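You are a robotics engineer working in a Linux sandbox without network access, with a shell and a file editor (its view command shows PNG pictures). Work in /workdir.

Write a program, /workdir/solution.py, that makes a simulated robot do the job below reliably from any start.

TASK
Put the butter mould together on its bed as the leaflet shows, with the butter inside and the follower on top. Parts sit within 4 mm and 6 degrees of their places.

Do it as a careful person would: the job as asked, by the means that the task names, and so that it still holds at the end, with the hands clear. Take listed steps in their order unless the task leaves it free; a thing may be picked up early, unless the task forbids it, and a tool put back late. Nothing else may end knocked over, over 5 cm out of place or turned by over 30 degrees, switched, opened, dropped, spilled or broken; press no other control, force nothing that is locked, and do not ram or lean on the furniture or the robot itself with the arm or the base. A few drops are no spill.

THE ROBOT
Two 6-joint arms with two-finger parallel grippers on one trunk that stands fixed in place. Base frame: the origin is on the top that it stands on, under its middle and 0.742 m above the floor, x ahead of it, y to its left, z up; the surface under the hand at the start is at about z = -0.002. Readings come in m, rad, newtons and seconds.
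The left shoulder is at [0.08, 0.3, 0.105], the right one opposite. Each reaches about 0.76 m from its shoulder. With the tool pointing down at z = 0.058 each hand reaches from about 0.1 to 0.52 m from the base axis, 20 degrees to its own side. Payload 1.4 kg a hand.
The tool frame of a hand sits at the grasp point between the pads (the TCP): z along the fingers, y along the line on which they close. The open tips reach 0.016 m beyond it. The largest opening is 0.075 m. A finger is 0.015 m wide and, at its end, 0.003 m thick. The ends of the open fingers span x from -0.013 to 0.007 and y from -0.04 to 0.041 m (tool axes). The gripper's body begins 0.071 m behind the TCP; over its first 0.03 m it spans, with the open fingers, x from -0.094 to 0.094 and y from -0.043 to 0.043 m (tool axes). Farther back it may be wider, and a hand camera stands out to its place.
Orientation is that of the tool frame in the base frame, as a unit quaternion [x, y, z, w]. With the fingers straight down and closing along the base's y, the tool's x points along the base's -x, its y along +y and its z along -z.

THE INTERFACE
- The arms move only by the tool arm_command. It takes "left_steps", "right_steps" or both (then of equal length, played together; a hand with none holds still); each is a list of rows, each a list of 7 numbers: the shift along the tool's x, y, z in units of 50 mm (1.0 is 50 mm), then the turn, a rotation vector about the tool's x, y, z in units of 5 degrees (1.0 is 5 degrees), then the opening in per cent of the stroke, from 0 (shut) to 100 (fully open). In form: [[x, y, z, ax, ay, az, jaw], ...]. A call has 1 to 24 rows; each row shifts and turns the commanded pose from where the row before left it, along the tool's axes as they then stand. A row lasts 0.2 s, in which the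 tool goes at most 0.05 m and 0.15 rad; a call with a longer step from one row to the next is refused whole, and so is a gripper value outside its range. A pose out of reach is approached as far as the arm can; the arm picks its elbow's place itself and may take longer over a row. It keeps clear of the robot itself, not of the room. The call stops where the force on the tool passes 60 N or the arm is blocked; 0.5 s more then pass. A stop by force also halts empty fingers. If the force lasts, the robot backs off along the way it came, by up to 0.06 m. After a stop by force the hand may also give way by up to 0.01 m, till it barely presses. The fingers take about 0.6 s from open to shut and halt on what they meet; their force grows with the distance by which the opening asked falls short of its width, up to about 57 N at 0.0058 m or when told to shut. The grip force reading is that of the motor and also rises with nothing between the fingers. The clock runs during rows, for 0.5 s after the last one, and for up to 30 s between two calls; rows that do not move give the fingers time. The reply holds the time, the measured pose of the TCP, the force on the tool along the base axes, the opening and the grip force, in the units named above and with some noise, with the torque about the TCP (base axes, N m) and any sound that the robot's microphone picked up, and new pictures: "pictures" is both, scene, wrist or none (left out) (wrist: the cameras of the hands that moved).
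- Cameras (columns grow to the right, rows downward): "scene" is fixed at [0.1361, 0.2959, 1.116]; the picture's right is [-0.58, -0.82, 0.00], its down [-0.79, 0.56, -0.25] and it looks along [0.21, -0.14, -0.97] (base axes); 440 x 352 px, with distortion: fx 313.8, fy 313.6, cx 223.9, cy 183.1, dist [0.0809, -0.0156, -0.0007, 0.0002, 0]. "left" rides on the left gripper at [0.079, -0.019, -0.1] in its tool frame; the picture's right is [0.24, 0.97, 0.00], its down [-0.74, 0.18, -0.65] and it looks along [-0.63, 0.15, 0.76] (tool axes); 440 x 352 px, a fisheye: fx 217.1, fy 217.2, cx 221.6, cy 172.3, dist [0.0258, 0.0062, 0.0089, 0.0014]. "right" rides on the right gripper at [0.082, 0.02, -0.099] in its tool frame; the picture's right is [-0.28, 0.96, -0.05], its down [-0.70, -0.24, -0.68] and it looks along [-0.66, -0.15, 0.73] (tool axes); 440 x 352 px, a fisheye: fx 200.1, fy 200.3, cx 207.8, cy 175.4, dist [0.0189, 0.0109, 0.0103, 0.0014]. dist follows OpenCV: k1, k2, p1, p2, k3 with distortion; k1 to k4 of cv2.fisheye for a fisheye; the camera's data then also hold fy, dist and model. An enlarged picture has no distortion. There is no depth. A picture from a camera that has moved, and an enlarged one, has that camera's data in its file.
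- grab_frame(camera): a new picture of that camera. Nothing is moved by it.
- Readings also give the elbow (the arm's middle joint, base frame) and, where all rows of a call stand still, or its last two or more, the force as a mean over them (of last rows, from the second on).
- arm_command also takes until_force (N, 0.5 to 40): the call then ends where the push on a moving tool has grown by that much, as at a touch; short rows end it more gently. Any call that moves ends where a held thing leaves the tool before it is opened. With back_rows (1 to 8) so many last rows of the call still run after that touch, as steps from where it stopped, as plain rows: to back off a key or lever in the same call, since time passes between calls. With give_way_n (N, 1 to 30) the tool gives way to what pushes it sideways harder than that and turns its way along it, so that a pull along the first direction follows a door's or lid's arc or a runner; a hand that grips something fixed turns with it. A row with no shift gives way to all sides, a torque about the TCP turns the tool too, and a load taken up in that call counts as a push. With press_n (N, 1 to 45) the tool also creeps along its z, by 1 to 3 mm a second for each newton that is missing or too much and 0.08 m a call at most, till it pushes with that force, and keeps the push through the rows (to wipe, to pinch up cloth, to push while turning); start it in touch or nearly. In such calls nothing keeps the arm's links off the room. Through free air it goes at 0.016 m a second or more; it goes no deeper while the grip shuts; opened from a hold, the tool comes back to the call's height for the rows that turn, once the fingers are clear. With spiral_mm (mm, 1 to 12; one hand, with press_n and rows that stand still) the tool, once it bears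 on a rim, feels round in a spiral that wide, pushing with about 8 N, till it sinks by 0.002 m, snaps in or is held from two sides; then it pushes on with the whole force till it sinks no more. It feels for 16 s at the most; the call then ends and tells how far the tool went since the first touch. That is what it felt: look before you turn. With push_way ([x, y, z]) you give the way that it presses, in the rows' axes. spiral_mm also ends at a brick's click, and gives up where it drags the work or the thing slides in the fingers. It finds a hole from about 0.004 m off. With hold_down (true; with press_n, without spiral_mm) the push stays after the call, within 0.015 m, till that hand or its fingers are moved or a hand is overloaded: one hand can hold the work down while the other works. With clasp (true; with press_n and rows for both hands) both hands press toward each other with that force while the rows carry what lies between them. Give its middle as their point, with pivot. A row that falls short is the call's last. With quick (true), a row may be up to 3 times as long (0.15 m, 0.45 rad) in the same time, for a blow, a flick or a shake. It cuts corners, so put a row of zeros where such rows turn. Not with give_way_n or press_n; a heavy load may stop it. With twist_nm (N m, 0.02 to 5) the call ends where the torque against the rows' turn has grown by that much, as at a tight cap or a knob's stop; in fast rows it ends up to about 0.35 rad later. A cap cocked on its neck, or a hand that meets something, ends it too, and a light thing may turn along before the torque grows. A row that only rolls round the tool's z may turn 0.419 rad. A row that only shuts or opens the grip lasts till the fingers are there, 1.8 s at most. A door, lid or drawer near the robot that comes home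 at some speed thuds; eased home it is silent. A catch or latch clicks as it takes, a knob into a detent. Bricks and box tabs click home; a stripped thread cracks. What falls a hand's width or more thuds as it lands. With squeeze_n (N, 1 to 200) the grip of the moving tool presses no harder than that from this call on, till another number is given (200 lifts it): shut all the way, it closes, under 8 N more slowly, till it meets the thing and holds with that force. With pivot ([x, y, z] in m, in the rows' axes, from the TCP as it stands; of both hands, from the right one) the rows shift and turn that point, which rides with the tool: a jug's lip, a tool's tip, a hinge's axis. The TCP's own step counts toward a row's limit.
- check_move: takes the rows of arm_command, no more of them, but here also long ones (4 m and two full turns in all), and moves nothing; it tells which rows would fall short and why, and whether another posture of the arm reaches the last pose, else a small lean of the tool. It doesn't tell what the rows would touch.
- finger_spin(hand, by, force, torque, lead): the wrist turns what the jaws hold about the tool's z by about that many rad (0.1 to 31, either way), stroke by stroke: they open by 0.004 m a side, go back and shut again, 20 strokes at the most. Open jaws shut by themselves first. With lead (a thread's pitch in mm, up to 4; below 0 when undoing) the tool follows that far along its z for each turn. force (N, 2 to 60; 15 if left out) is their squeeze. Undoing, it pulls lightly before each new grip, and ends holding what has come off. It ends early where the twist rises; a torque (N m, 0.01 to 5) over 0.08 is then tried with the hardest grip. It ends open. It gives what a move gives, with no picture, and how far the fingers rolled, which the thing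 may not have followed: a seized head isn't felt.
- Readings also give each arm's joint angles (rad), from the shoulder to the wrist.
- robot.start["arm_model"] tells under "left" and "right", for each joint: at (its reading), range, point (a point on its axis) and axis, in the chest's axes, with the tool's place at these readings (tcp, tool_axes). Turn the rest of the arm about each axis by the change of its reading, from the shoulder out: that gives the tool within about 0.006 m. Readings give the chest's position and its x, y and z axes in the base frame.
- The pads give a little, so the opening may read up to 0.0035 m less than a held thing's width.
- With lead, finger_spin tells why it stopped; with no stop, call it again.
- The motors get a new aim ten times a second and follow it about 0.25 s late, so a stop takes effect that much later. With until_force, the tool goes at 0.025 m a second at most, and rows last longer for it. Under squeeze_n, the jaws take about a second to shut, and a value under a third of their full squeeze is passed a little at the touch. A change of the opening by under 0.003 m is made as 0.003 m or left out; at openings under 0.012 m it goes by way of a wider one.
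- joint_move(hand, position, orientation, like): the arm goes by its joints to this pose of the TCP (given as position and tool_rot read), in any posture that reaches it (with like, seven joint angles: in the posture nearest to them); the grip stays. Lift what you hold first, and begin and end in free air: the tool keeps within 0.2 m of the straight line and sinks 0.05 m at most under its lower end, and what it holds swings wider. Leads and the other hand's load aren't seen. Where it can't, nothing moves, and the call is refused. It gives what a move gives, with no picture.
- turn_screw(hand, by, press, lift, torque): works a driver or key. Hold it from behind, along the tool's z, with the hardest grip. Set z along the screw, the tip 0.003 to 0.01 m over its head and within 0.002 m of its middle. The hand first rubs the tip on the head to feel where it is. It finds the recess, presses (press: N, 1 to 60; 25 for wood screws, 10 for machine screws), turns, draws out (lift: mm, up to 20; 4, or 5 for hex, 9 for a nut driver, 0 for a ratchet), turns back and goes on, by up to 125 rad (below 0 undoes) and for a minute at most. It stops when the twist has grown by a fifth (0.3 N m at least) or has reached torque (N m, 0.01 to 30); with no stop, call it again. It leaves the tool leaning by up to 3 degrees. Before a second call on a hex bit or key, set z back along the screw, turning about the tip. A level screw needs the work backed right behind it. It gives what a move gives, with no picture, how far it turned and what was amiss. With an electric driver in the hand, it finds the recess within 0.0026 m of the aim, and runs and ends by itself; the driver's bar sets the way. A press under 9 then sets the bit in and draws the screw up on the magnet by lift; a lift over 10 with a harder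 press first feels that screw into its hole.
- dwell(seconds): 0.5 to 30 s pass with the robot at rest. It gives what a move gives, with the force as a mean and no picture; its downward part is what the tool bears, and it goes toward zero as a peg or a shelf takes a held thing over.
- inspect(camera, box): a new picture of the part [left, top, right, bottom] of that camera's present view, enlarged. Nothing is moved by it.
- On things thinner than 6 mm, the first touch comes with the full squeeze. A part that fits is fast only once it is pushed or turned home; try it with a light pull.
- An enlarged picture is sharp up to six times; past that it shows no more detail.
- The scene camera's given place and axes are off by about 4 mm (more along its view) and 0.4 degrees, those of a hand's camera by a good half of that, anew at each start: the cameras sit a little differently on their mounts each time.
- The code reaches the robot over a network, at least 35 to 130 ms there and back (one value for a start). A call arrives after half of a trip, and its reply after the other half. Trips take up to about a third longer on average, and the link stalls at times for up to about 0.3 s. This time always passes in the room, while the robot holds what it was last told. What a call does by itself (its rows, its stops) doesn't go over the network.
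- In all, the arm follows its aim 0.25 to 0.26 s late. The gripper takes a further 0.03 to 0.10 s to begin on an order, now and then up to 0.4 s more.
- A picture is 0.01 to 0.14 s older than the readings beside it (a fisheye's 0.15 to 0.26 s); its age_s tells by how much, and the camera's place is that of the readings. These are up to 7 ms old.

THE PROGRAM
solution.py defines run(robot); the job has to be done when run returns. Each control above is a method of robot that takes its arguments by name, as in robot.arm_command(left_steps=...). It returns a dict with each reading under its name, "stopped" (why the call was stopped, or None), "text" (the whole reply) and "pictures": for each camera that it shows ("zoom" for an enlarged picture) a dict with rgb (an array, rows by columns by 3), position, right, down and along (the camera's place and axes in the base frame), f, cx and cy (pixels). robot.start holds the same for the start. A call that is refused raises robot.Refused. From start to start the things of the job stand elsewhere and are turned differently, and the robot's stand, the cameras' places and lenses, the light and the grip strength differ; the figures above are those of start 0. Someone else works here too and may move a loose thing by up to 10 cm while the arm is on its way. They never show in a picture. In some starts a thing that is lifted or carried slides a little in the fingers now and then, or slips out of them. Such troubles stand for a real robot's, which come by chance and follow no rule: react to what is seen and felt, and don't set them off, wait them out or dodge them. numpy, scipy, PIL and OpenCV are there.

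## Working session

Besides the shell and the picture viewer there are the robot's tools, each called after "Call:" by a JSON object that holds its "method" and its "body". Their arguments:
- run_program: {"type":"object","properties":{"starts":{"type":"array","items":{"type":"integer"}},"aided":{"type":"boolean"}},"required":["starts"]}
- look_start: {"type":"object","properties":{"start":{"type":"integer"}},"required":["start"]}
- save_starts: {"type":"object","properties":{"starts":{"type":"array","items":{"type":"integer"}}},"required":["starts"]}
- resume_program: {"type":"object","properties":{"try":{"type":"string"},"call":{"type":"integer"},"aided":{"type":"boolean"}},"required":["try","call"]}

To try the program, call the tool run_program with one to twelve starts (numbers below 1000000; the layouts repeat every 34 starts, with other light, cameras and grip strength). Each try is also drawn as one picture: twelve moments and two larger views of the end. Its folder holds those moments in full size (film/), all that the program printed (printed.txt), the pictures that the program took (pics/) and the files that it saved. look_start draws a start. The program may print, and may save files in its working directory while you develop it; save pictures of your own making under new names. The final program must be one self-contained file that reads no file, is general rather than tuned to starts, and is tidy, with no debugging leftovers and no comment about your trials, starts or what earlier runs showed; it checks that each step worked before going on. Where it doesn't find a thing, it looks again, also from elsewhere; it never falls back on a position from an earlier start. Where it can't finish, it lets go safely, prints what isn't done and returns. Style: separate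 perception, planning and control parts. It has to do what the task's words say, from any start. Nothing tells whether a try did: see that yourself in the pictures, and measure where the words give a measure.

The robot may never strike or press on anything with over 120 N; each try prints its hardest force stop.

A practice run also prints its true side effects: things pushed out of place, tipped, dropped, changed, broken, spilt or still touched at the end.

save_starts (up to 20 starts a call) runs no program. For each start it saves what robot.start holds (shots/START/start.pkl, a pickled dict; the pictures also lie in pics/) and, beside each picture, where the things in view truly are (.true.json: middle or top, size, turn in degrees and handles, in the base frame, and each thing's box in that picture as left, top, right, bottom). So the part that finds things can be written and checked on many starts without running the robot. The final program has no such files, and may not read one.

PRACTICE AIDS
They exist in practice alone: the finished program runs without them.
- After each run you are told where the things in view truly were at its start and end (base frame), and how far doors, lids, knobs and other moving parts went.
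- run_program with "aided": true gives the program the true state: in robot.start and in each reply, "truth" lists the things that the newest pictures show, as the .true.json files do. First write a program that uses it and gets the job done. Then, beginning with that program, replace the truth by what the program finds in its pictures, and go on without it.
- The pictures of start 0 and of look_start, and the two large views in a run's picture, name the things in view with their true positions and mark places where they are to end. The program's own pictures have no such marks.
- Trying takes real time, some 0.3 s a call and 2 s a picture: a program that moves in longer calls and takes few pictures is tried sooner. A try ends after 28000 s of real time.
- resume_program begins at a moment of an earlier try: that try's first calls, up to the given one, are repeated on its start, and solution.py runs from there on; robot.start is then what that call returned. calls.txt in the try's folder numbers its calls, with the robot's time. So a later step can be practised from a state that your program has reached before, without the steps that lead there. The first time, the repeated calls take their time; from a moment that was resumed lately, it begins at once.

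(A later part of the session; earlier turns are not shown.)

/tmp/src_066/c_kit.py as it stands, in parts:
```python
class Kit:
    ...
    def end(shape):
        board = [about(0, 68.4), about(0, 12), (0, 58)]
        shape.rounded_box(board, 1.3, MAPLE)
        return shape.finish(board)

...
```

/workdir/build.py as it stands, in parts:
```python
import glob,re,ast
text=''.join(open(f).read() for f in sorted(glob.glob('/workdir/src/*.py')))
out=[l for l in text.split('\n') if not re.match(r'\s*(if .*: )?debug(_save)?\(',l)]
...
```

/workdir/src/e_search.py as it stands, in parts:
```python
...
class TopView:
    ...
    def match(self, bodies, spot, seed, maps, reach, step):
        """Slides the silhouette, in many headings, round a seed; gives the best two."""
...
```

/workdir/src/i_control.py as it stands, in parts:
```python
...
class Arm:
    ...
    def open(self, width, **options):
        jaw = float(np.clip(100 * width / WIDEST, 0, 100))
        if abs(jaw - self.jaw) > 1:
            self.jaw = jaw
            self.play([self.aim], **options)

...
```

```bash
cd /workdir && cp -r src /tmp/src_069 && cat > dev/wrap.py <<'EOF'
import tokenize,io,glob,ast,re
def candidates(text,n):
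    stack=[];out=[];prev=None;toks=list(tokenize.generate_tokens(io.StringIO(text).readline))
    line=text.split('\n')[n-1]
    for i,t in enumerate(toks):
        if t.start[0]>n: break
        if t.start[0]==n and stack and prev.end[0]==n and t.type not in (tokenize.NL,tokenize.NEWLINE,tokenize.COMMENT):
            pen=None
            if prev.string==',' and t.string not in ')]}':
                pen=2
                # not between the targets of a for or a lambda
                j=i-1;d=0
                while j>0:
                    s=toks[j].string
                    if s in ')]}' and s: d+=1
                    if s in '([{' and s:
                        d-=1
                        if d<0: break
                    if d==0 and s in ('in',':'): break
                    if d==0 and s in ('for','lambda'): pen=None;break
                    j-=1
            elif t.string=='for': pen=0
            elif t.string in('if','else'): pen=0.5
            elif t.string=='or': pen=3
            elif t.string=='and': pen=4
            elif t.string in('+','-','&','|') and (prev.type in (tokenize.NAME,tokenize.NUMBER,tokenize.STRING) and prev.string not in('in','else','if','or','and') or prev.string in (')',']')): pen=6
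            elif t.string in('*','@','/') and (prev.type in (tokenize.NAME,tokenize.NUMBER) or prev.string in (')',']')): pen=9
            if pen is not None:
                ind=stack[-1][1]+1
                a=line[:t.start[1]].rstrip();b=' '*ind+line[t.start[1]:]
                opened=sum(x.string in('(','[','{') for x in toks[i:] if x.start[0]==n and x.type==tokenize.OP)
                d=0;low=0
                for x in toks[i:]:
                    if x.start[0]!=n: break
                    if x.type==tokenize.OP:
                        d+=x.string in('(','[','{');d-=x.string in(')',']','}');low=min(low,d)
                if len(a)<=120 and len(b)<=120 and d==low:
                    out.append((len(stack)*10+pen+0.04*abs(len(a)-len(b))+3*(len(b.strip())<12),a+'\n'+b))
        if t.type==tokenize.OP:
            if t.string in('(','[','{'): stack.append(t.start)
            elif t.string in(')',']','}'): stack.pop()
        prev=t
    return out
for f in sorted(glob.glob('/workdir/src/*.py')):
    text=open(f).read();before=ast.dump(ast.parse(text))
    for n in range(len(text.split('\n')),0,-1):
        lines=text.split('\n');l=lines[n-1]
        if len(l)<=120 or 'debug' in l: continue
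        if '"""' in l or '  # ' in l: print('HAND',f,n);continue
        cs=candidates(text,n)
        m=re.match(r'(\s*(?:if|elif) )(.*)(:)$',l) or re.match(r'(\s*(?:return |yield |[\w., \[\]]+ [+]?= ))(.*)()$',l)
        if m:
            l2=m[1]+'('+m[2]+')'+m[3];t2='\n'.join(lines[:n-1]+[l2]+lines[n:])
            try:
                if ast.dump(ast.parse(t2))==before:
                    cs+=[(c-6,s.replace('\n','\n    ') if m[3] and m[1].strip()=='if' else s) for c,s in candidates(t2,n) if c<20]
            except SyntaxError: pass
        if not cs: print('HAND',f,n);continue
        lines[n-1]=min(cs)[1];text='\n'.join(lines)
        assert ast.dump(ast.parse(text))==before
    open(f,'w').write(text)
EOF
python dev/wrap.py; diff -r /tmp/src_069 src | grep '^>' | cut -c3-
```

```text
HAND /workdir/src/b_shapes.py 163
HAND /workdir/src/e_search.py 275
HAND /workdir/src/e_search.py 262
HAND /workdir/src/f_scene.py 247
HAND /workdir/src/g_room.py 97
HAND /workdir/src/g_room.py 82
HAND /workdir/src/g_room.py 54
HAND /workdir/src/g_room.py 31
HAND /workdir/src/j_job.py 171
            points.append([fill[(shares * len(fill)).astype(int)], edges[some],
                           edges[some] + 0.5 * MM * tangents[some]])
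    return np.concatenate([np.stack(np.meshgrid(*(np.linspace(low, high, int((high - low) / step) + 2)
                                                  for (low, high), step
                                                  in zip(block, (spacing, spacing, upward or spacing)))),
                                    -1).reshape(-1, 3)
        laid = dict(pin=[(0, -82.5), (180, 0), (0, -110), (0, -62)],
                    block=[(0, 0), (90, 0), (0, 90)]).get(kind, [(0, 0)])
    FINGER_EDGES = np.array([[(-1.4, -0.05, 15.8), (-5, -0.3, 13), (-16.1, -0.35, 0),
                              (-33.9, 0.8, -20), (-48.9, 1.8, -37)],
    foot = robot_shape([(-44, 44), (-107, 107), (-20, -3)],
                       *[[(-x, x), (-y, y), (0, 75)] for x, y in ((37, 20), (30, 30), (20, 37))],
    mast = robot_shape(*[[(-x, x), (-y, y), (-10, 70)] for x, y in ((50, 18), (38, 38), (18, 50))],
                       [(-40, 28), (-28, 28), (0, 130)])
            columns += [sign * (pull @ world[:3, :3]),
                        sign * (np.cross(self.points - world[:3, 3], pull) @ world[:3, :3])]
        self.offsets, self.merits = (np.concatenate(offsets).astype(np.float32),
                                     np.concatenate(merits).astype(np.float32))
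        grid = np.stack(np.meshgrid(*(low[i] + (np.arange(cells[i]) + 0.5) * 4 * self.STEP for i in (0, 1)), level),
                        -1)[:, :, 0]
        self.tints = in_batches(lambda rows: tint(picture.colours(rows)), 64,
                                cv2.resize(np.float32(pixels), None, fx=4, fy=4))
        plain = (in_batches(lambda rows: norm((rows + (0.12, 0, 0)) / (0.38, 0.16, 0.09)) < 1, 64, self.tints)
                 & self.shown)
        blobs = cv2.morphologyEx(np.uint8(np.max(list(maps.values()), 0) > 0),
                                 cv2.MORPH_OPEN, np.ones((3, 3), np.uint8))
                                                              - 0.35 * rim / max(rim.sum(), 1) / len(windows)),
                                           cv2.TM_CCORR)
        self.tints = in_batches(lambda rows: np.float16(tint(rows / np.float32(256)) - picture.table),
                                64, picture.smooth)
        edges = (cv2.GaussianBlur(cv2.dilate(merit * np.sin(angle - k * np.pi / self.DIRECTIONS) ** 16, block),
                                  (0, 0), 0.8)
        like = in_batches(lambda tints, ground: likeness(np.float32(tints), shape.hue, ground),
                          64, self.tints, self.ground)
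        _, labels, boxes, _ = cv2.connectedComponentsWithStats(cv2.erode(np.uint8(self.colour > 0),
                                                                         np.ones((3, 3), np.uint8)))
        huge = np.uint8(norm(boxes[:, 2:4]) * distance / self.lens.focal[0] > 2 * shape.radius
                        + 0.16)[labels] * (labels > 0)
        pixels, (rows, columns), seen = self.find(points[aspect] @ poses[:, None, :3, :3].swapaxes(2, 3)
                                                  + poses[:, None, None, :3, 3])
        return tuple(np.clip((points[..., i] - self.LOW[i]) / self.STEP, 0, self.CELLS[i] - 1).astype(int)
                     for i in (0, 1))
    places = np.column_stack([places, relief.under(places)
                              + random.uniform(0.2, 1, len(places)) * np.ptp(shape.corners, axis=0).min()])
        marks = np.hstack([poses[order, :3] @ (*shape.centre, 1),
                           poses[order, :3, :3] @ (shape.corners.mean(0) - shape.centre), spans])
    score = (0.6 * like[seen].sum() / (seen.sum() + 1)
             - 0.4 * (like[rim].sum() - 0.5 * unsure) / (rim.sum() + unsure + 1))
        lesson = np.column_stack([rows[:len(axes), :6], axes @ rows[:, 6:],
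                                  axes @ (before - usual) + axes @ (after - before) / (1 - left)])
        odds = [self.pulls[a:b] @ np.linalg.solve(self.inverse[a:b, a:b], self.pulls[a:b])
                for a, b in zip(bounds, bounds[1:])]
        self.solids += [Body("robot", shape, where, self)
                        for shape, where in zip([figure.PALM, *figure.LINKS], [None, *links])]
        if (not old or abs(opening - old.opening) > MM
                or norm(twist_between(old.read, read) * (1, 1, 1, 0.07, 0.07, 0.07)) > 0.4 * MM):
            return Picture(self.robot.inspect(camera=name, box=box)["pictures"]["zoom"],
                           self.frame(name), self.solids(name))
        fingers = [Body("finger", shape, shift(y=sign * stance.opening / 2), stance)
                   for sign, shape in figure.fingers.items()]
        values = optimize.least_squares(misfit, [*first[:2, 3], self.level, heading(first), 1.0],
                                        loss="soft_l1", f_scale=2).x
                   for guess in self.top_view(picture, self.bed.centre, 0.55).guesses([holder] + boards,
                                                                                      self.bodies, 8)]
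        found = dragnet(body.shape, rests[:1] * 2 + rests, clues, relief,
                        places[bool(before) | (relief.under(places) < self.level + MM)], random)
            guesses += [where for where in known
                        if all(norm(apply(where, body.shape.centre) - other.centre) > 0.01 for other in self.bodies)]
        chosen, counts = np.unique(np.searchsorted(np.cumsum(weights), np.arange(0.5, 200) / 200 * weights.sum()),
                                   return_counts=True)
        sought, falls = ([kind for kind in self.missing() if kind in Kit.MASSES and placed],
                         self.lost[-1:] * bool(placed))
        for mark in [mark for mark in self.marks()
                     if norm((mark.centre - place)[:2]) < 0.25 < 2 * norm(mark.centre - self.bed.centre)]:
            if (support < 0.27 and count > 150 and not self.follow(mark, pictures)
                    and support < 0.14 and mark is not self.holder):
            body.shape = (self.kit.pinched_butter if body.parent and abs(body.local[1, 1]) > 0.7
                          else self.kit.shapes["butter"])
        strays = [mark for mark in marks
                  if mark is not self.bed and fit.support(mark)[0] < 0.24 and fit.support(mark)[1] > 50]
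            rivals, spreads = [pose(about @ flat, first[:3, 3])
                               for about in axis_turns(2, np.arange(0, 360, 30) * DEG)], (4, (4, 4, 12))
            support, count = Fit(pictures, [body], self.bodies,
                                 {body: level_doubt(body, *spreads)}).search().refine().support()
            fits.append((support * (count > 80), body.local) if fits
                        else (max(support + 0.05 * (body.kind == "bar"), 0.35), first))
        votes = (0.7 * self.facings.get(side, np.array([20.0, 0, 0, 0]))
                 + (supports - 0.2) * counts * (supports.max() > 0.35))
                              + [[other.kin.foot + (x, 0, 0) for x in (-0.05, 0.08)]
                                 for other in scene.cameras.limbs.values()])
        true = limb.kin.solve(np.array([nudged(tool, limb.calibration.error(tool, limb.load)[0])
                                        for tool in limb.kin.forward(read)]))
        centres = np.concatenate([centres, hand[:, :3] @ tools[:, :3, :3].transpose(0, 2, 1) + tools[:, None, :3, 3]],
                                 1)
        cramped = shortfall(gaps_between(self.shunned, centres[:, hand].reshape(-1, 3)).reshape(len(q), -1)
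                            - radii[hand], 0.03).max(1)
                near = near & (np.abs(centres[..., axis] - bounds[:, axis].mean()) < np.ptp(bounds[:, axis]) / 2
                               + radii + berth + gaps)
        start, opening, cargo, random = (self.limb.posture, self.limb.stance.opening,
                                         self.limb.cargo, np.random.default_rng(seed))
            weights = 4 * share * (1 - share) * np.hstack([(1 - share) ** 3 * 2.5,
                                                           4 * share * (1 - share), share ** 3 * 2.5])
            faults = (np.maximum(ease - gap, 0)
                      + 0.2 * np.maximum(min(self.margin(q[0, [0, -1]]).min() - 0.01, 0.03) - self.margin(q), 0))
            return ((steps * (1 + 25 * shortfall(gap, heed) + 3 * out + lowness * height) + 100 * faults).sum(1),
                    faults.any(1))
        lifts += [np.multiply(form, lift) for form in ((1, 0, 1), (1, 0.5, 1), (1, -0.3, 0), (0, -0.3, 1))
                  for lift in (0.05, 0.1, 0.2)]
            fresh = (np.repeat(bends[best], 6, 0)
                     + random.normal(size=(24, 3, 6)) * random.random((24, 1, 1)) * width * 0.35 / levers)
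        limb, low, high = (self.limb, (self.swings[0], -0.5, 0.9, -0.2, -1.1, -1.9),
                           (self.swings[1], 1.0, 2.4, 1.45, 1.1, 1.9))
        q = np.vstack([limb.posture,
                       np.random.default_rng(len(limb.calibration.lessons)).uniform(low, high, (6000, 6))])
        "block": [((along, 0, 0), axis, width, -x, 130, along / 50)
                  for along in (0, 20) for axis, width in ((y, 44), (z, 32))],
        "end": [((along, 0, 29), z, 58, y, 170, 0) for along in (0, 12, 24)]
                                    + [((22, 0, 29), y, 12, -x, 60, 0), ((0, 0, 12), x, 68.4, y, 60, 1)],
        "bar": [((along, 0, 6), axis, width, usual, 170, 0) for along in (40, 70, 100)
                for axis, width, usual in ((y, 18, z), (z, 12, y))]
        "butter": [((along, 0, 23), axis, width, -x, 130, along / 10)
                   for along in (0, 20) for axis, width in ((y, 53), (z, 46))],
        "follower": [((along, 0, 7), y, 55.8, z, 170, along / 40) for along in (0, 30)]
                                    + [((36, 0, 9), z, 18, -x, 120, 1)],
            fans.append((middle, tilted[:, 1], width / np.cos(skew) + depth * np.sin(abs(skew)),
                         -tilted[:, 2], 40, cost))
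            if (not twin and width * kit.mm < WIDEST - 0.003
                    and (gaps > np.where(balls[:, 2] < -0.07, 0.004, -0.004)).all()):
        tool = (level @ turn(z=side * DEG) @ turn(y=np.pi - tilt * DEG)
                @ turn(z=(roll - side) * DEG) @ shift(-0.002, 0, -0.013))
    steps = [(-inset, -3.2, depth + 18, 1, 1), (-inset, -3.2, depth + 4, 1, 1),
             (-inset, -3.2, dipped, 1, 1), (2, -3.2, dipped, 1, 1),
    share, play = (np.interp(out, (62, 92, 107, 120, 130), row)
                   for row in ((0, 0.4, 0.6, 1, 1.7), (0, 4.5, 13, 25, 34)))
    return mouth @ turn(y=min(slope, play) * DEG,
                        z=np.clip(swerve * share, -play, play) * DEG) @ inverse(mouth) @ kit.at(-out, 0, 1.2)
        ways = [(corner_first(kit, *sizes, sx, sy), 0.3 * (kind == "side" and sy > 0))
                for sx in (-1, 1) for sy in (-1, 1)]
                for slope, swerve in [(0, 0)]
                + [(5, 0), (3, -9), (3, 9), (2, -25), (2, 25), (5, -25), (5, 25)] * (start > 80)]
        ways = [([mouth @ turn(x=-1.5 * DEG * (out > 0)) @ inverse(mouth) @ kit.at(z=out)
                  for out in (64, 49, 34, short)], cost)
        self.part, self.limb, self.grip, self.width, self.spot, self.cost, self.relay = (part, limb, grip, width,
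                                                                                         spot, cost, relay)
        self.loose = [body for body in self.rooms[0].bodies
                      if body is not scene.bed and Mould(scene).entered(body)[0] is None]
        gap, out = (values.reshape(2, -1)
                    for values in room.clearance(q[-2:].reshape(-1, 6), min(width + 2 * FINGER_GAP, WIDEST)))
        self.giver, self.taker = (Router(scene, part, grips(scene.kit, part.kind, figure, need), whim)
                                  for need in (2, 1))
            costs[self.widths == width] = self.crowding(apart.reshape(len(takes), len(balls), -1),
                                                        balls[:, 3], mine[:, 3])
                yield (where, 8 * middle[2]
                       + 1.5 * shortfall(gaps_between([self.scene.bed], middle[None] * (1, 1, 0))[0], 0.08))
            (mine, radii), (theirs, others) = (room.balls(q, width)
                                               for room, q, (_, width) in zip(rooms, postures, holds))
            cost += sum(10 * shortfall(gap[0], 0.03) + out[0]
                        for gap, out in (room.clearance(q, WIDEST) for room, q in zip(rooms, postures)))
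        free = np.flatnonzero((gap > 0.012) & (scene.is_bare(points).mean(1) > 0.9)
                              & (room.outside(points).max(1) < 0.02))
                                           for away, angle in (self.offset(part, seat)
                                                               for seat in self.seats(part.kind)))
        return (self.entered(part)[0] is None
                and gaps_between([self.scene.bed], apply(part.world, dots(part.shape)) * (1, 1, 0)).min() < -0.003)
        return [kind for kind in self.scene.kit.seats()
                if sum(map(self.sits, self.scene.of_kind(kind))) < len(self.seats(kind))]
        track = [shift(*(seat[:3, 0] if part.kind == "bar" else -UP) * reach * share) @ part.local
                 for share in (0.5, 1)]
        loose = [body for body in scene.bodies
                 if body.kind in scene.LOOSE and body is not part and mould.entered(body)[0] is None]
        router, found = Router(self.scene, part,
                               grips(self.scene.kit, part.kind, self.figure, 1 + self.overturned(part))), []
            return np.sum(np.maximum(0.002 - gaps_between(room.bodies, np.concatenate([apply(where, points)
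                                                                                       for where in track])), 0))
        inertia = (1.5 if part.kind == "butter"
                   else 0.7) * (norm((apply(part.local, points) - part.centre)[:, :2]) ** 2).mean()
        offsets = (kin.solve(np.array([limb.stance.read, *map(limb.reading_for, kin.forward(path[knots[1:]]))]))
                   - path[knots])
        return np.mean([[reply[self.limb.hand + name] for name in ("_grip_width", "_finger_force")]
                        for reply in replies], axis=0)
        return Room(self.scene, limb, limb.held,
                    Room(self.scene, other).bulk([other.posture], other.stance.opening, other.cargo))
            posture, quality = self.room(limb).lookout(points, weights, 0.27,
                                                       other_eye=self.cameras.fixed.local[:3, 3], inertia=0)
        self.post(idle, self.room(idle).lookout(points, np.ones(len(points)), 0.33, taken,
                                                self.cameras.fixed.local[:3, 3])[0])
                self.post(limb, self.room(limb).lookout(points, np.ones(len(points)), 0.24, None,
                                                        self.cameras.fixed.local[:3, 3], 0)[0])
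        self.watch(limb, leg.postures(leg.spot.track) + leg.postures(self.mould.way_out(part)),
                   apply(leg.spot.track[1], dots(part.shape)))
            if (size_of(twist_between(planned, tool), 0.05) > 0.012
                    or room.margin(limb.kin.solve(tool @ shift(z=-back))) < 0):
            arm.open(max(openings,
                         key=lambda opening: min(room.clearance(limb.kin.solve(tool)[None], opening)[0][0], 0.004)))
        arm.glide(shift(*(apply(leaning, tips) - apply(part.local, tips))) @ part.local @ leg.grip @ shift(z=0.006),
                  2 * MM)
            through = all(arm.ease(where @ inverse(part.local), part.kind not in ("pin", "butter"))
                          for where in track[2:])
        moved, planned = (norm(apply(where, part.shape.corners) - apply(start, part.shape.corners)).mean()
                          for where in (part.local, end))
            self.hands.examine([part for part in self.scene.bodies
                                if part.kind != "butter" and self.mould.entered(part)[0] is not None])
            clearing = planner.clearing(part, mould.ways_in(part), min(cost, shove.cost + planner.DEAR)
                                        if shove else cost)
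```

```bash
cd /workdir && sed -n 135,200p src/b_shapes.py; sed -n 45,270p src/d_vision.py
```

```text
        aside = unit(np.cross(self.tangents, sight)) * self.hands[:, None]
        bevel = norm(self.outwards) > 0
        facing = np.where(self.hands == 0, -(sight * self.outwards).sum(1) - 0.1, (aside * self.outwards).sum(1))
        keep = ~bevel | (facing > 0.707)
        points = self.cores + self.radii[:, None] * np.where(self.hands[:, None] == 0, self.outwards, aside)
        return points[keep], self.tangents[keep]

    def cast(self, eye, rays):
        """For each ray, one over the length to its first hit (0 for none) and the material there."""
        near, material = np.zeros(len(rays)), np.zeros(len(rays), int)
        to_centre = self.centre - eye
        aimed = np.flatnonzero(norm(np.cross(unit(rays), to_centre)) < self.radius)
        height = self.planes[:, :3] @ eye + self.planes[:, 3]
        front = height > 0
        solids = np.intersect1d(self.owners[front], self.owners[~front])
        if len(aimed) and len(solids):
            bounds = []
            for side, pick in ((front, np.minimum), (~front, np.maximum)):
                side = side & np.isin(self.owners, solids)
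                slopes = (self.planes[side, :3] / -height[side, None]).astype(np.float32)
                bounds.append(pick.reduceat(slopes @ rays[aimed].T.astype(np.float32),
                                            np.searchsorted(self.owners[side], solids)))
            hits = np.where(bounds[0] > np.maximum(bounds[1], 0), bounds[0], 0)
            near[aimed], material[aimed] = hits.max(0), self.materials[solids[hits.argmax(0)]]
        return near, material

    @functools.cache
    def aspects(self, ways=200, count=32):
        """Directions all round, the size seen from each, and points: in the silhouette, on edges, and on along those."""
        up, angles = np.linspace(-1, 1, 2 * ways + 1)[1::2], np.arange(ways) * 2.39996
        ways = np.column_stack([np.sqrt(1 - up ** 2) * np.cos(angles), np.sqrt(1 - up ** 2) * np.sin(angles), up])
        disc = np.sqrt(np.linspace(0, 1, 900)) * np.exp(2.39996j * np.arange(900)) * self.radius
        sizes, points = [], []
        for way in ways:
            eye, across = self.centre + 0.5 * way, unit(np.cross(way, UP))
            rays = self.centre + np.outer(disc.real, across) + np.outer(disc.imag, np.cross(way, across)) - eye
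            near = self.cast(eye, rays)[0]
            fill = eye + rays[near > 0] / near[near > 0, None]
            edges, tangents = self.edges(eye)
            lengths = np.cumsum(norm(np.cross(tangents, way)) * (self.cast(eye, edges - eye)[0] < 1.002))
            shares = (np.arange(count) + 0.5) / count
            some = np.searchsorted(lengths, shares * lengths[-1])
            sizes.append(len(fill))
            points.append([fill[(shares * len(fill)).astype(int)], edges[some],
                           edges[some] + 0.5 * MM * tangents[some]])
        return ways, np.array(sizes) / max(sizes), np.array(points)


def about(centre, size):
    return centre - size / 2, centre + size / 2


class Frame:
    """A pose that rides on another one, or stands in the world; doubt is its covariance."""

    def __init__(self, local=None, parent=None):
        self.local, self.parent = np.eye(4) if local is None else local, parent
        self.doubt = np.zeros((6, 6))

    @property
    def world(self):
        return self.local if self.parent is None else self.parent.world @ self.local

    def lineage(self):
        return [self] + (self.parent.lineage() if self.parent else [])

        return r * (1 + sum(k * r ** (2 * i + 2) for i, k in enumerate(self.dist)))

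    def project(self, points):
        p = apply(inverse(self.frame.world), points)
        aside = np.maximum(np.hypot(p[..., 0], p[..., 1]), 1e-9)
        if self.fisheye:
            r = np.minimum(np.arctan2(aside, p[..., 2]), 1.8)
        else:
            r = np.minimum(aside / np.maximum(p[..., 2], 1e-6), 1.3 if self.dist.any() else 20)
        return self.middle + self.focal * p[..., :2] * (self.bent(r) / aside)[..., None]

    def rays(self, pixels):
        flat = (np.asarray(pixels, float) - self.middle) / self.focal
        r = seen = np.maximum(norm(flat), 1e-9)
        for _ in range(5):
            r = r * seen / self.bent(r)
        angle = r if self.fisheye else np.arctan(r)
        local = np.concatenate([flat * (np.sin(angle) / seen)[..., None], np.cos(angle)[..., None]], -1)
        return local @ self.frame.world[:3, :3].T

    @property
    def eye(self):
        return self.frame.world[:3, 3]

    def on_level(self, pixels, height):
        """Where the pixels' rays meet a level plane; far away if they do not."""
        rays = self.rays(pixels)
        return self.eye + rays * ((height - self.eye[2]) / np.minimum(rays[..., 2], -1e-3))[..., None]

    def colours(self, pixels):
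        return sample(self.smooth, pixels) / np.float32(256)

    def shows(self, pixels):
        at = np.clip(np.rint(pixels), 0, self.size - 1).astype(int)
        return self.valid[at[..., 1], at[..., 0]]


def sample(image, pixels):
    """Interpolates an image at an array of pixel positions."""
    flat = np.asarray(pixels, np.float32).reshape(-1, 2)
    grid = np.concatenate([flat, np.zeros((512 - len(flat) % 512, 2), np.float32)]).reshape(-1, 512, 2)
    values = cv2.remap(image, grid, None, cv2.INTER_LINEAR, borderMode=cv2.BORDER_REPLICATE)
    return values.reshape((-1,) + image.shape[2:])[:len(flat)].reshape(np.shape(pixels)[:-1] + image.shape[2:])


def cast(bodies, eye, rays):
    """For each ray, one over the length to its first hit, the material and the index of the body (or -1)."""
    near, material, which = np.zeros(len(rays)), np.full(len(rays), TABLE), np.full(len(rays), -1)
    for i, body in enumerate(bodies):
        back = inverse(body.world)
        hit, stuff = body.shape.cast(apply(back, eye), rays @ back[:3, :3].T)
        first = hit > near
        near[first], material[first], which[first] = hit[first], stuff[first], i
    return near, material, which


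class Outline:
    """The edges of some bodies that a picture should show, and the edges found beside them."""

    PEAKS = 6

    def __init__(self, picture, bodies, others, gap=3.0):
        self.picture, self.bodies = picture, bodies
        eye, found = picture.eye, []
        for i, body in enumerate(bodies):
            world = body.world
            points, tangents = body.shape.edges(apply(inverse(world), eye))
            found.append(np.column_stack([apply(world, points), tangents @ world[:3, :3].T, np.full(len(points), i)]))
        rows = np.concatenate(found)
        pixels = picture.project(rows[:, :3])
        keep = picture.shows(pixels) & (norm(np.cross(unit(rows[:, :3] - eye), rows[:, 3:6])) > 0.15)
        rows, pixels = rows[keep], pixels[keep]
        everything = list(bodies) + [body for body in others if body not in bodies] + picture.robot
        rays = rows[:, :3] - eye
        keep = np.flatnonzero(cast(everything, eye, rays)[0] < 1 + 0.6 * MM / norm(rays))
        keep = keep[np.unique(np.rint(pixels[keep] / gap) @ (1, 4096), return_index=True)[1]]
        rows, pixels = rows[keep], pixels[keep]
        along = unit(picture.project(rows[:, :3] + 0.1 * MM * rows[:, 3:6]) - pixels)
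        normals = along[:, ::-1] * (1, -1)
        beside = np.concatenate([pixels + step * normals for step in (-1.5, 1.5)])
        sides = cast(everything, eye, picture.rays(beside))[1].reshape(2, -1)
        fingers = np.array([body.kind == "finger" for body in bodies])[rows[:, 6].astype(int)]
        keep = (sides == ROBOT).sum(0) == fingers
        self.points, self.owner = rows[keep, :3], rows[keep, 6].astype(int)
        self.pixels, self.normals, self.along, self.sides = pixels[keep], normals[keep], along[keep], sides[:, keep]

    def slopes(self, frames):
        """How far each edge point moves across its edge, in pixels, for a twist of each frame."""
        steps = self.picture.project(self.points[:, None] + 0.01 * MM * np.eye(3)) - self.pixels[:, None]
        pull = (steps * self.normals[:, None]).sum(2) / (0.01 * MM)
        columns = []
        for frame in frames:
            world = frame.world
            sign = np.array([frame in body.lineage() for body in self.bodies], float)[self.owner]
            sign = (sign - (frame in self.picture.frame.lineage()))[:, None]
            columns += [sign * (pull @ world[:3, :3]),
                        sign * (np.cross(self.points - world[:3, 3], pull) @ world[:3, :3])]
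        return np.concatenate(columns, 1)

    def search(self, reach):
        """The offsets and merits of the best edges within reach pixels across each edge point."""
        steps = np.arange(-reach - 3, reach + 4)
        track = self.pixels[:, None] + steps[:, None] * self.normals[:, None]
        strips = [self.picture.colours(track + k * self.along[:, None]) for k in (-1.5, 0, 1.5)]
        mean = sum(strips) / 3
        shiny = ((self.sides == BRASS).sum(0) == 1)[:, None, None]      # only warmth tells where brass ends
        level = np.where(shiny, mean, ndimage.uniform_filter1d(mean, 9, axis=1)) + 10
        rise, heed = np.gradient(mean, axis=1), np.where(shiny, (0, 1, 0), 1).astype(np.float32)
        across = (rise / level) @ TINT_AXES.T * heed
        inward = np.where(self.sides[1] == BRASS, 1, -1)[:, None, None]
        across = np.where(shiny, inward * ndimage.maximum_filter1d(inward * across, 5, axis=1), across)
        slant = norm(((strips[2] - strips[0]) / 3 / level) @ TINT_AXES.T * heed)
        strength, sharp = norm(across), norm(rise @ TINT_AXES.T)
        merit = np.clip(strength - 0.006, 0, None) / (strength + 0.025)
        merit *= np.clip(1.3 - 1.5 * slant / (strength + 0.005), 0, 1) * self.picture.shows(track)
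        change = TINTS[self.sides[1]] - TINTS[self.sides[0]]
        agree = (unit(across) * unit(change)[:, None]).sum(2)
        merit *= np.where(norm(change)[:, None] > 0.25, np.clip(0.6 + 0.7 * agree, 0.12, 1), 0.7)
        before, here, after = sharp[:, 2:-4], sharp[:, 3:-3], sharp[:, 4:-2]
        merit = merit[:, 3:-3] * ((here > before) & (here >= after))
        offset = steps[3:-3] + np.clip((after - before) / np.maximum(4 * here - 2 * (before + after), 1e-6), -1, 1)
        best = np.argsort(-merit, 1)[:, :min(self.PEAKS, reach)]
        return np.take_along_axis(offset, best, 1), np.take_along_axis(merit, best, 1)


def spread(shifts, turns):
    """The covariance of a pose from its standard deviations in mm and degrees."""
    return np.diag(np.concatenate([np.broadcast_to(shifts, 3) * MM, np.broadcast_to(turns, 3) * DEG]) ** 2)


class Fit:
    """Moves free frames until the bodies' edges lie on the edges in the pictures.

    free maps each frame to the covariance of its present pose. The unknowns are counted in
    standard deviations, so that this prior knowledge weighs in as a plain sum of squares.
    """

    WEIGHT = 0.35

    def __init__(self, pictures, bodies, others, free):
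        self.pictures, self.bodies, self.others = pictures, list(bodies), others
        self.frames, self.priors = list(free), list(free.values())
        self.first = [frame.local for frame in self.frames]
        self.basis = np.zeros((6 * len(free), 6 * len(free)))
        for i, covariance in enumerate(free.values()):
            values, vectors = np.linalg.eigh(covariance)
            self.basis[6 * i:6 * i + 6, 6 * i:6 * i + 6] = vectors * np.sqrt(np.maximum(values, 0))
        self.basis = self.basis[:, np.abs(self.basis).max(0) > 1e-9]
        self.state = np.zeros(self.basis.shape[1])
        self.stiffness = np.eye(len(self.state))

    def gather(self, gap, reach=None):
        self.outlines = [Outline(picture, self.bodies, self.others, gap) for picture in self.pictures]
        self.slopes = np.concatenate([outline.slopes(self.frames) for outline in self.outlines]) @ self.basis
        if reach is None:
            reach = int(np.clip(2.5 * np.percentile(norm(self.slopes), 85), 5, 45)) if len(self.slopes) else 5
        offsets, merits = zip(*[outline.search(reach) for outline in self.outlines])
        self.offsets, self.merits = (np.concatenate(offsets).astype(np.float32),
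                                     np.concatenate(merits).astype(np.float32))
        self.owner = np.concatenate([outline.owner for outline in self.outlines])
        self.gathered = self.state
        return reach

    def pulls(self, states, blur):
        misses = self.offsets.T[:, None] - ((states - self.gathered) @ self.slopes.T).astype(np.float32)
        return misses, self.merits.T[:, None] * np.exp(misses ** 2 * np.float32(-0.5 / blur ** 2))

    def scores(self, states, blur):
        return in_batches(lambda some: self.pulls(some, blur)[1].max(0).sum(1), 50, states) - 0.5 * (states ** 2).sum(1)

    def descend(self, states, blur, rounds):
        size = len(self.state)
        squares = (self.slopes[:, :, None] * self.slopes[:, None]).reshape(-1, size * size)
        for _ in range(rounds):
            misses, weights = self.pulls(states, blur)
            weight = weights.max(0) * self.WEIGHT / min(blur, 2.0) ** 2
            miss = (weights ** 2 * misses).sum(0) / ((weights ** 2).sum(0) + 1e-12)
            stiffness = (weight @ squares).reshape(-1, size, size) + np.eye(size)
            states = states + np.linalg.solve(stiffness, ((weight * miss) @ self.slopes - states)[..., None])[..., 0]
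        self.stiffness = stiffness[0]
        return states

    def adopt(self, state):
        self.state = state
        for frame, first, twist in zip(self.frames, self.first, (self.basis @ state).reshape(-1, 6)):
            frame.local = nudged(first, twist)

    def resume(self):
        """Goes on from where other fits have moved the frames to."""
        twists = np.concatenate([twist_between(first, frame.local) for first, frame in zip(self.first, self.frames)])
        self.adopt(np.linalg.lstsq(self.basis, twists, rcond=None)[0])
        return self

    def undo(self):
        self.adopt(0 * self.state)

    def search(self, tries=400):
        """Looks through all poses that the prior allows."""
        blur = max(self.gather(6.0) / 6, 1.5)
        states = np.random.default_rng(0).normal(size=(tries, len(self.state))) * np.linspace(0.2, 1.2, tries)[:, None]
        states = np.vstack([self.state, states[np.argsort(-self.scores(states, blur))[:24]]])
        while blur > 1.1:
            states = self.descend(states, blur, 3)
            blur *= 0.65
        self.adopt(states[np.argmax(self.scores(states, 1.3))])
        return self

    def refine(self, blurs=(2.0, 1.0)):
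        for blur in blurs:
            self.gather(3.0, 5)
            self.adopt(self.descend(self.descend(self.state[None], blur, 4), 0.8 * blur, 4)[0])
        return self

    def support(self, *bodies):
        """How well the edges of these bodies, or of all, were found (0 to 1), and how many points tell so."""
        merit = self.pulls(self.state[None], 1.0)[1].max(0)[0]
        if bodies:
            merit = merit[np.isin(self.owner, [self.bodies.index(body) for body in bodies])]
        return merit.sum() / max(len(merit), 1), len(merit)

    def covariance(self, frame):
        rows = self.basis[6 * self.frames.index(frame):][:6]
        return rows @ np.linalg.inv(self.stiffness) @ rows.T
```

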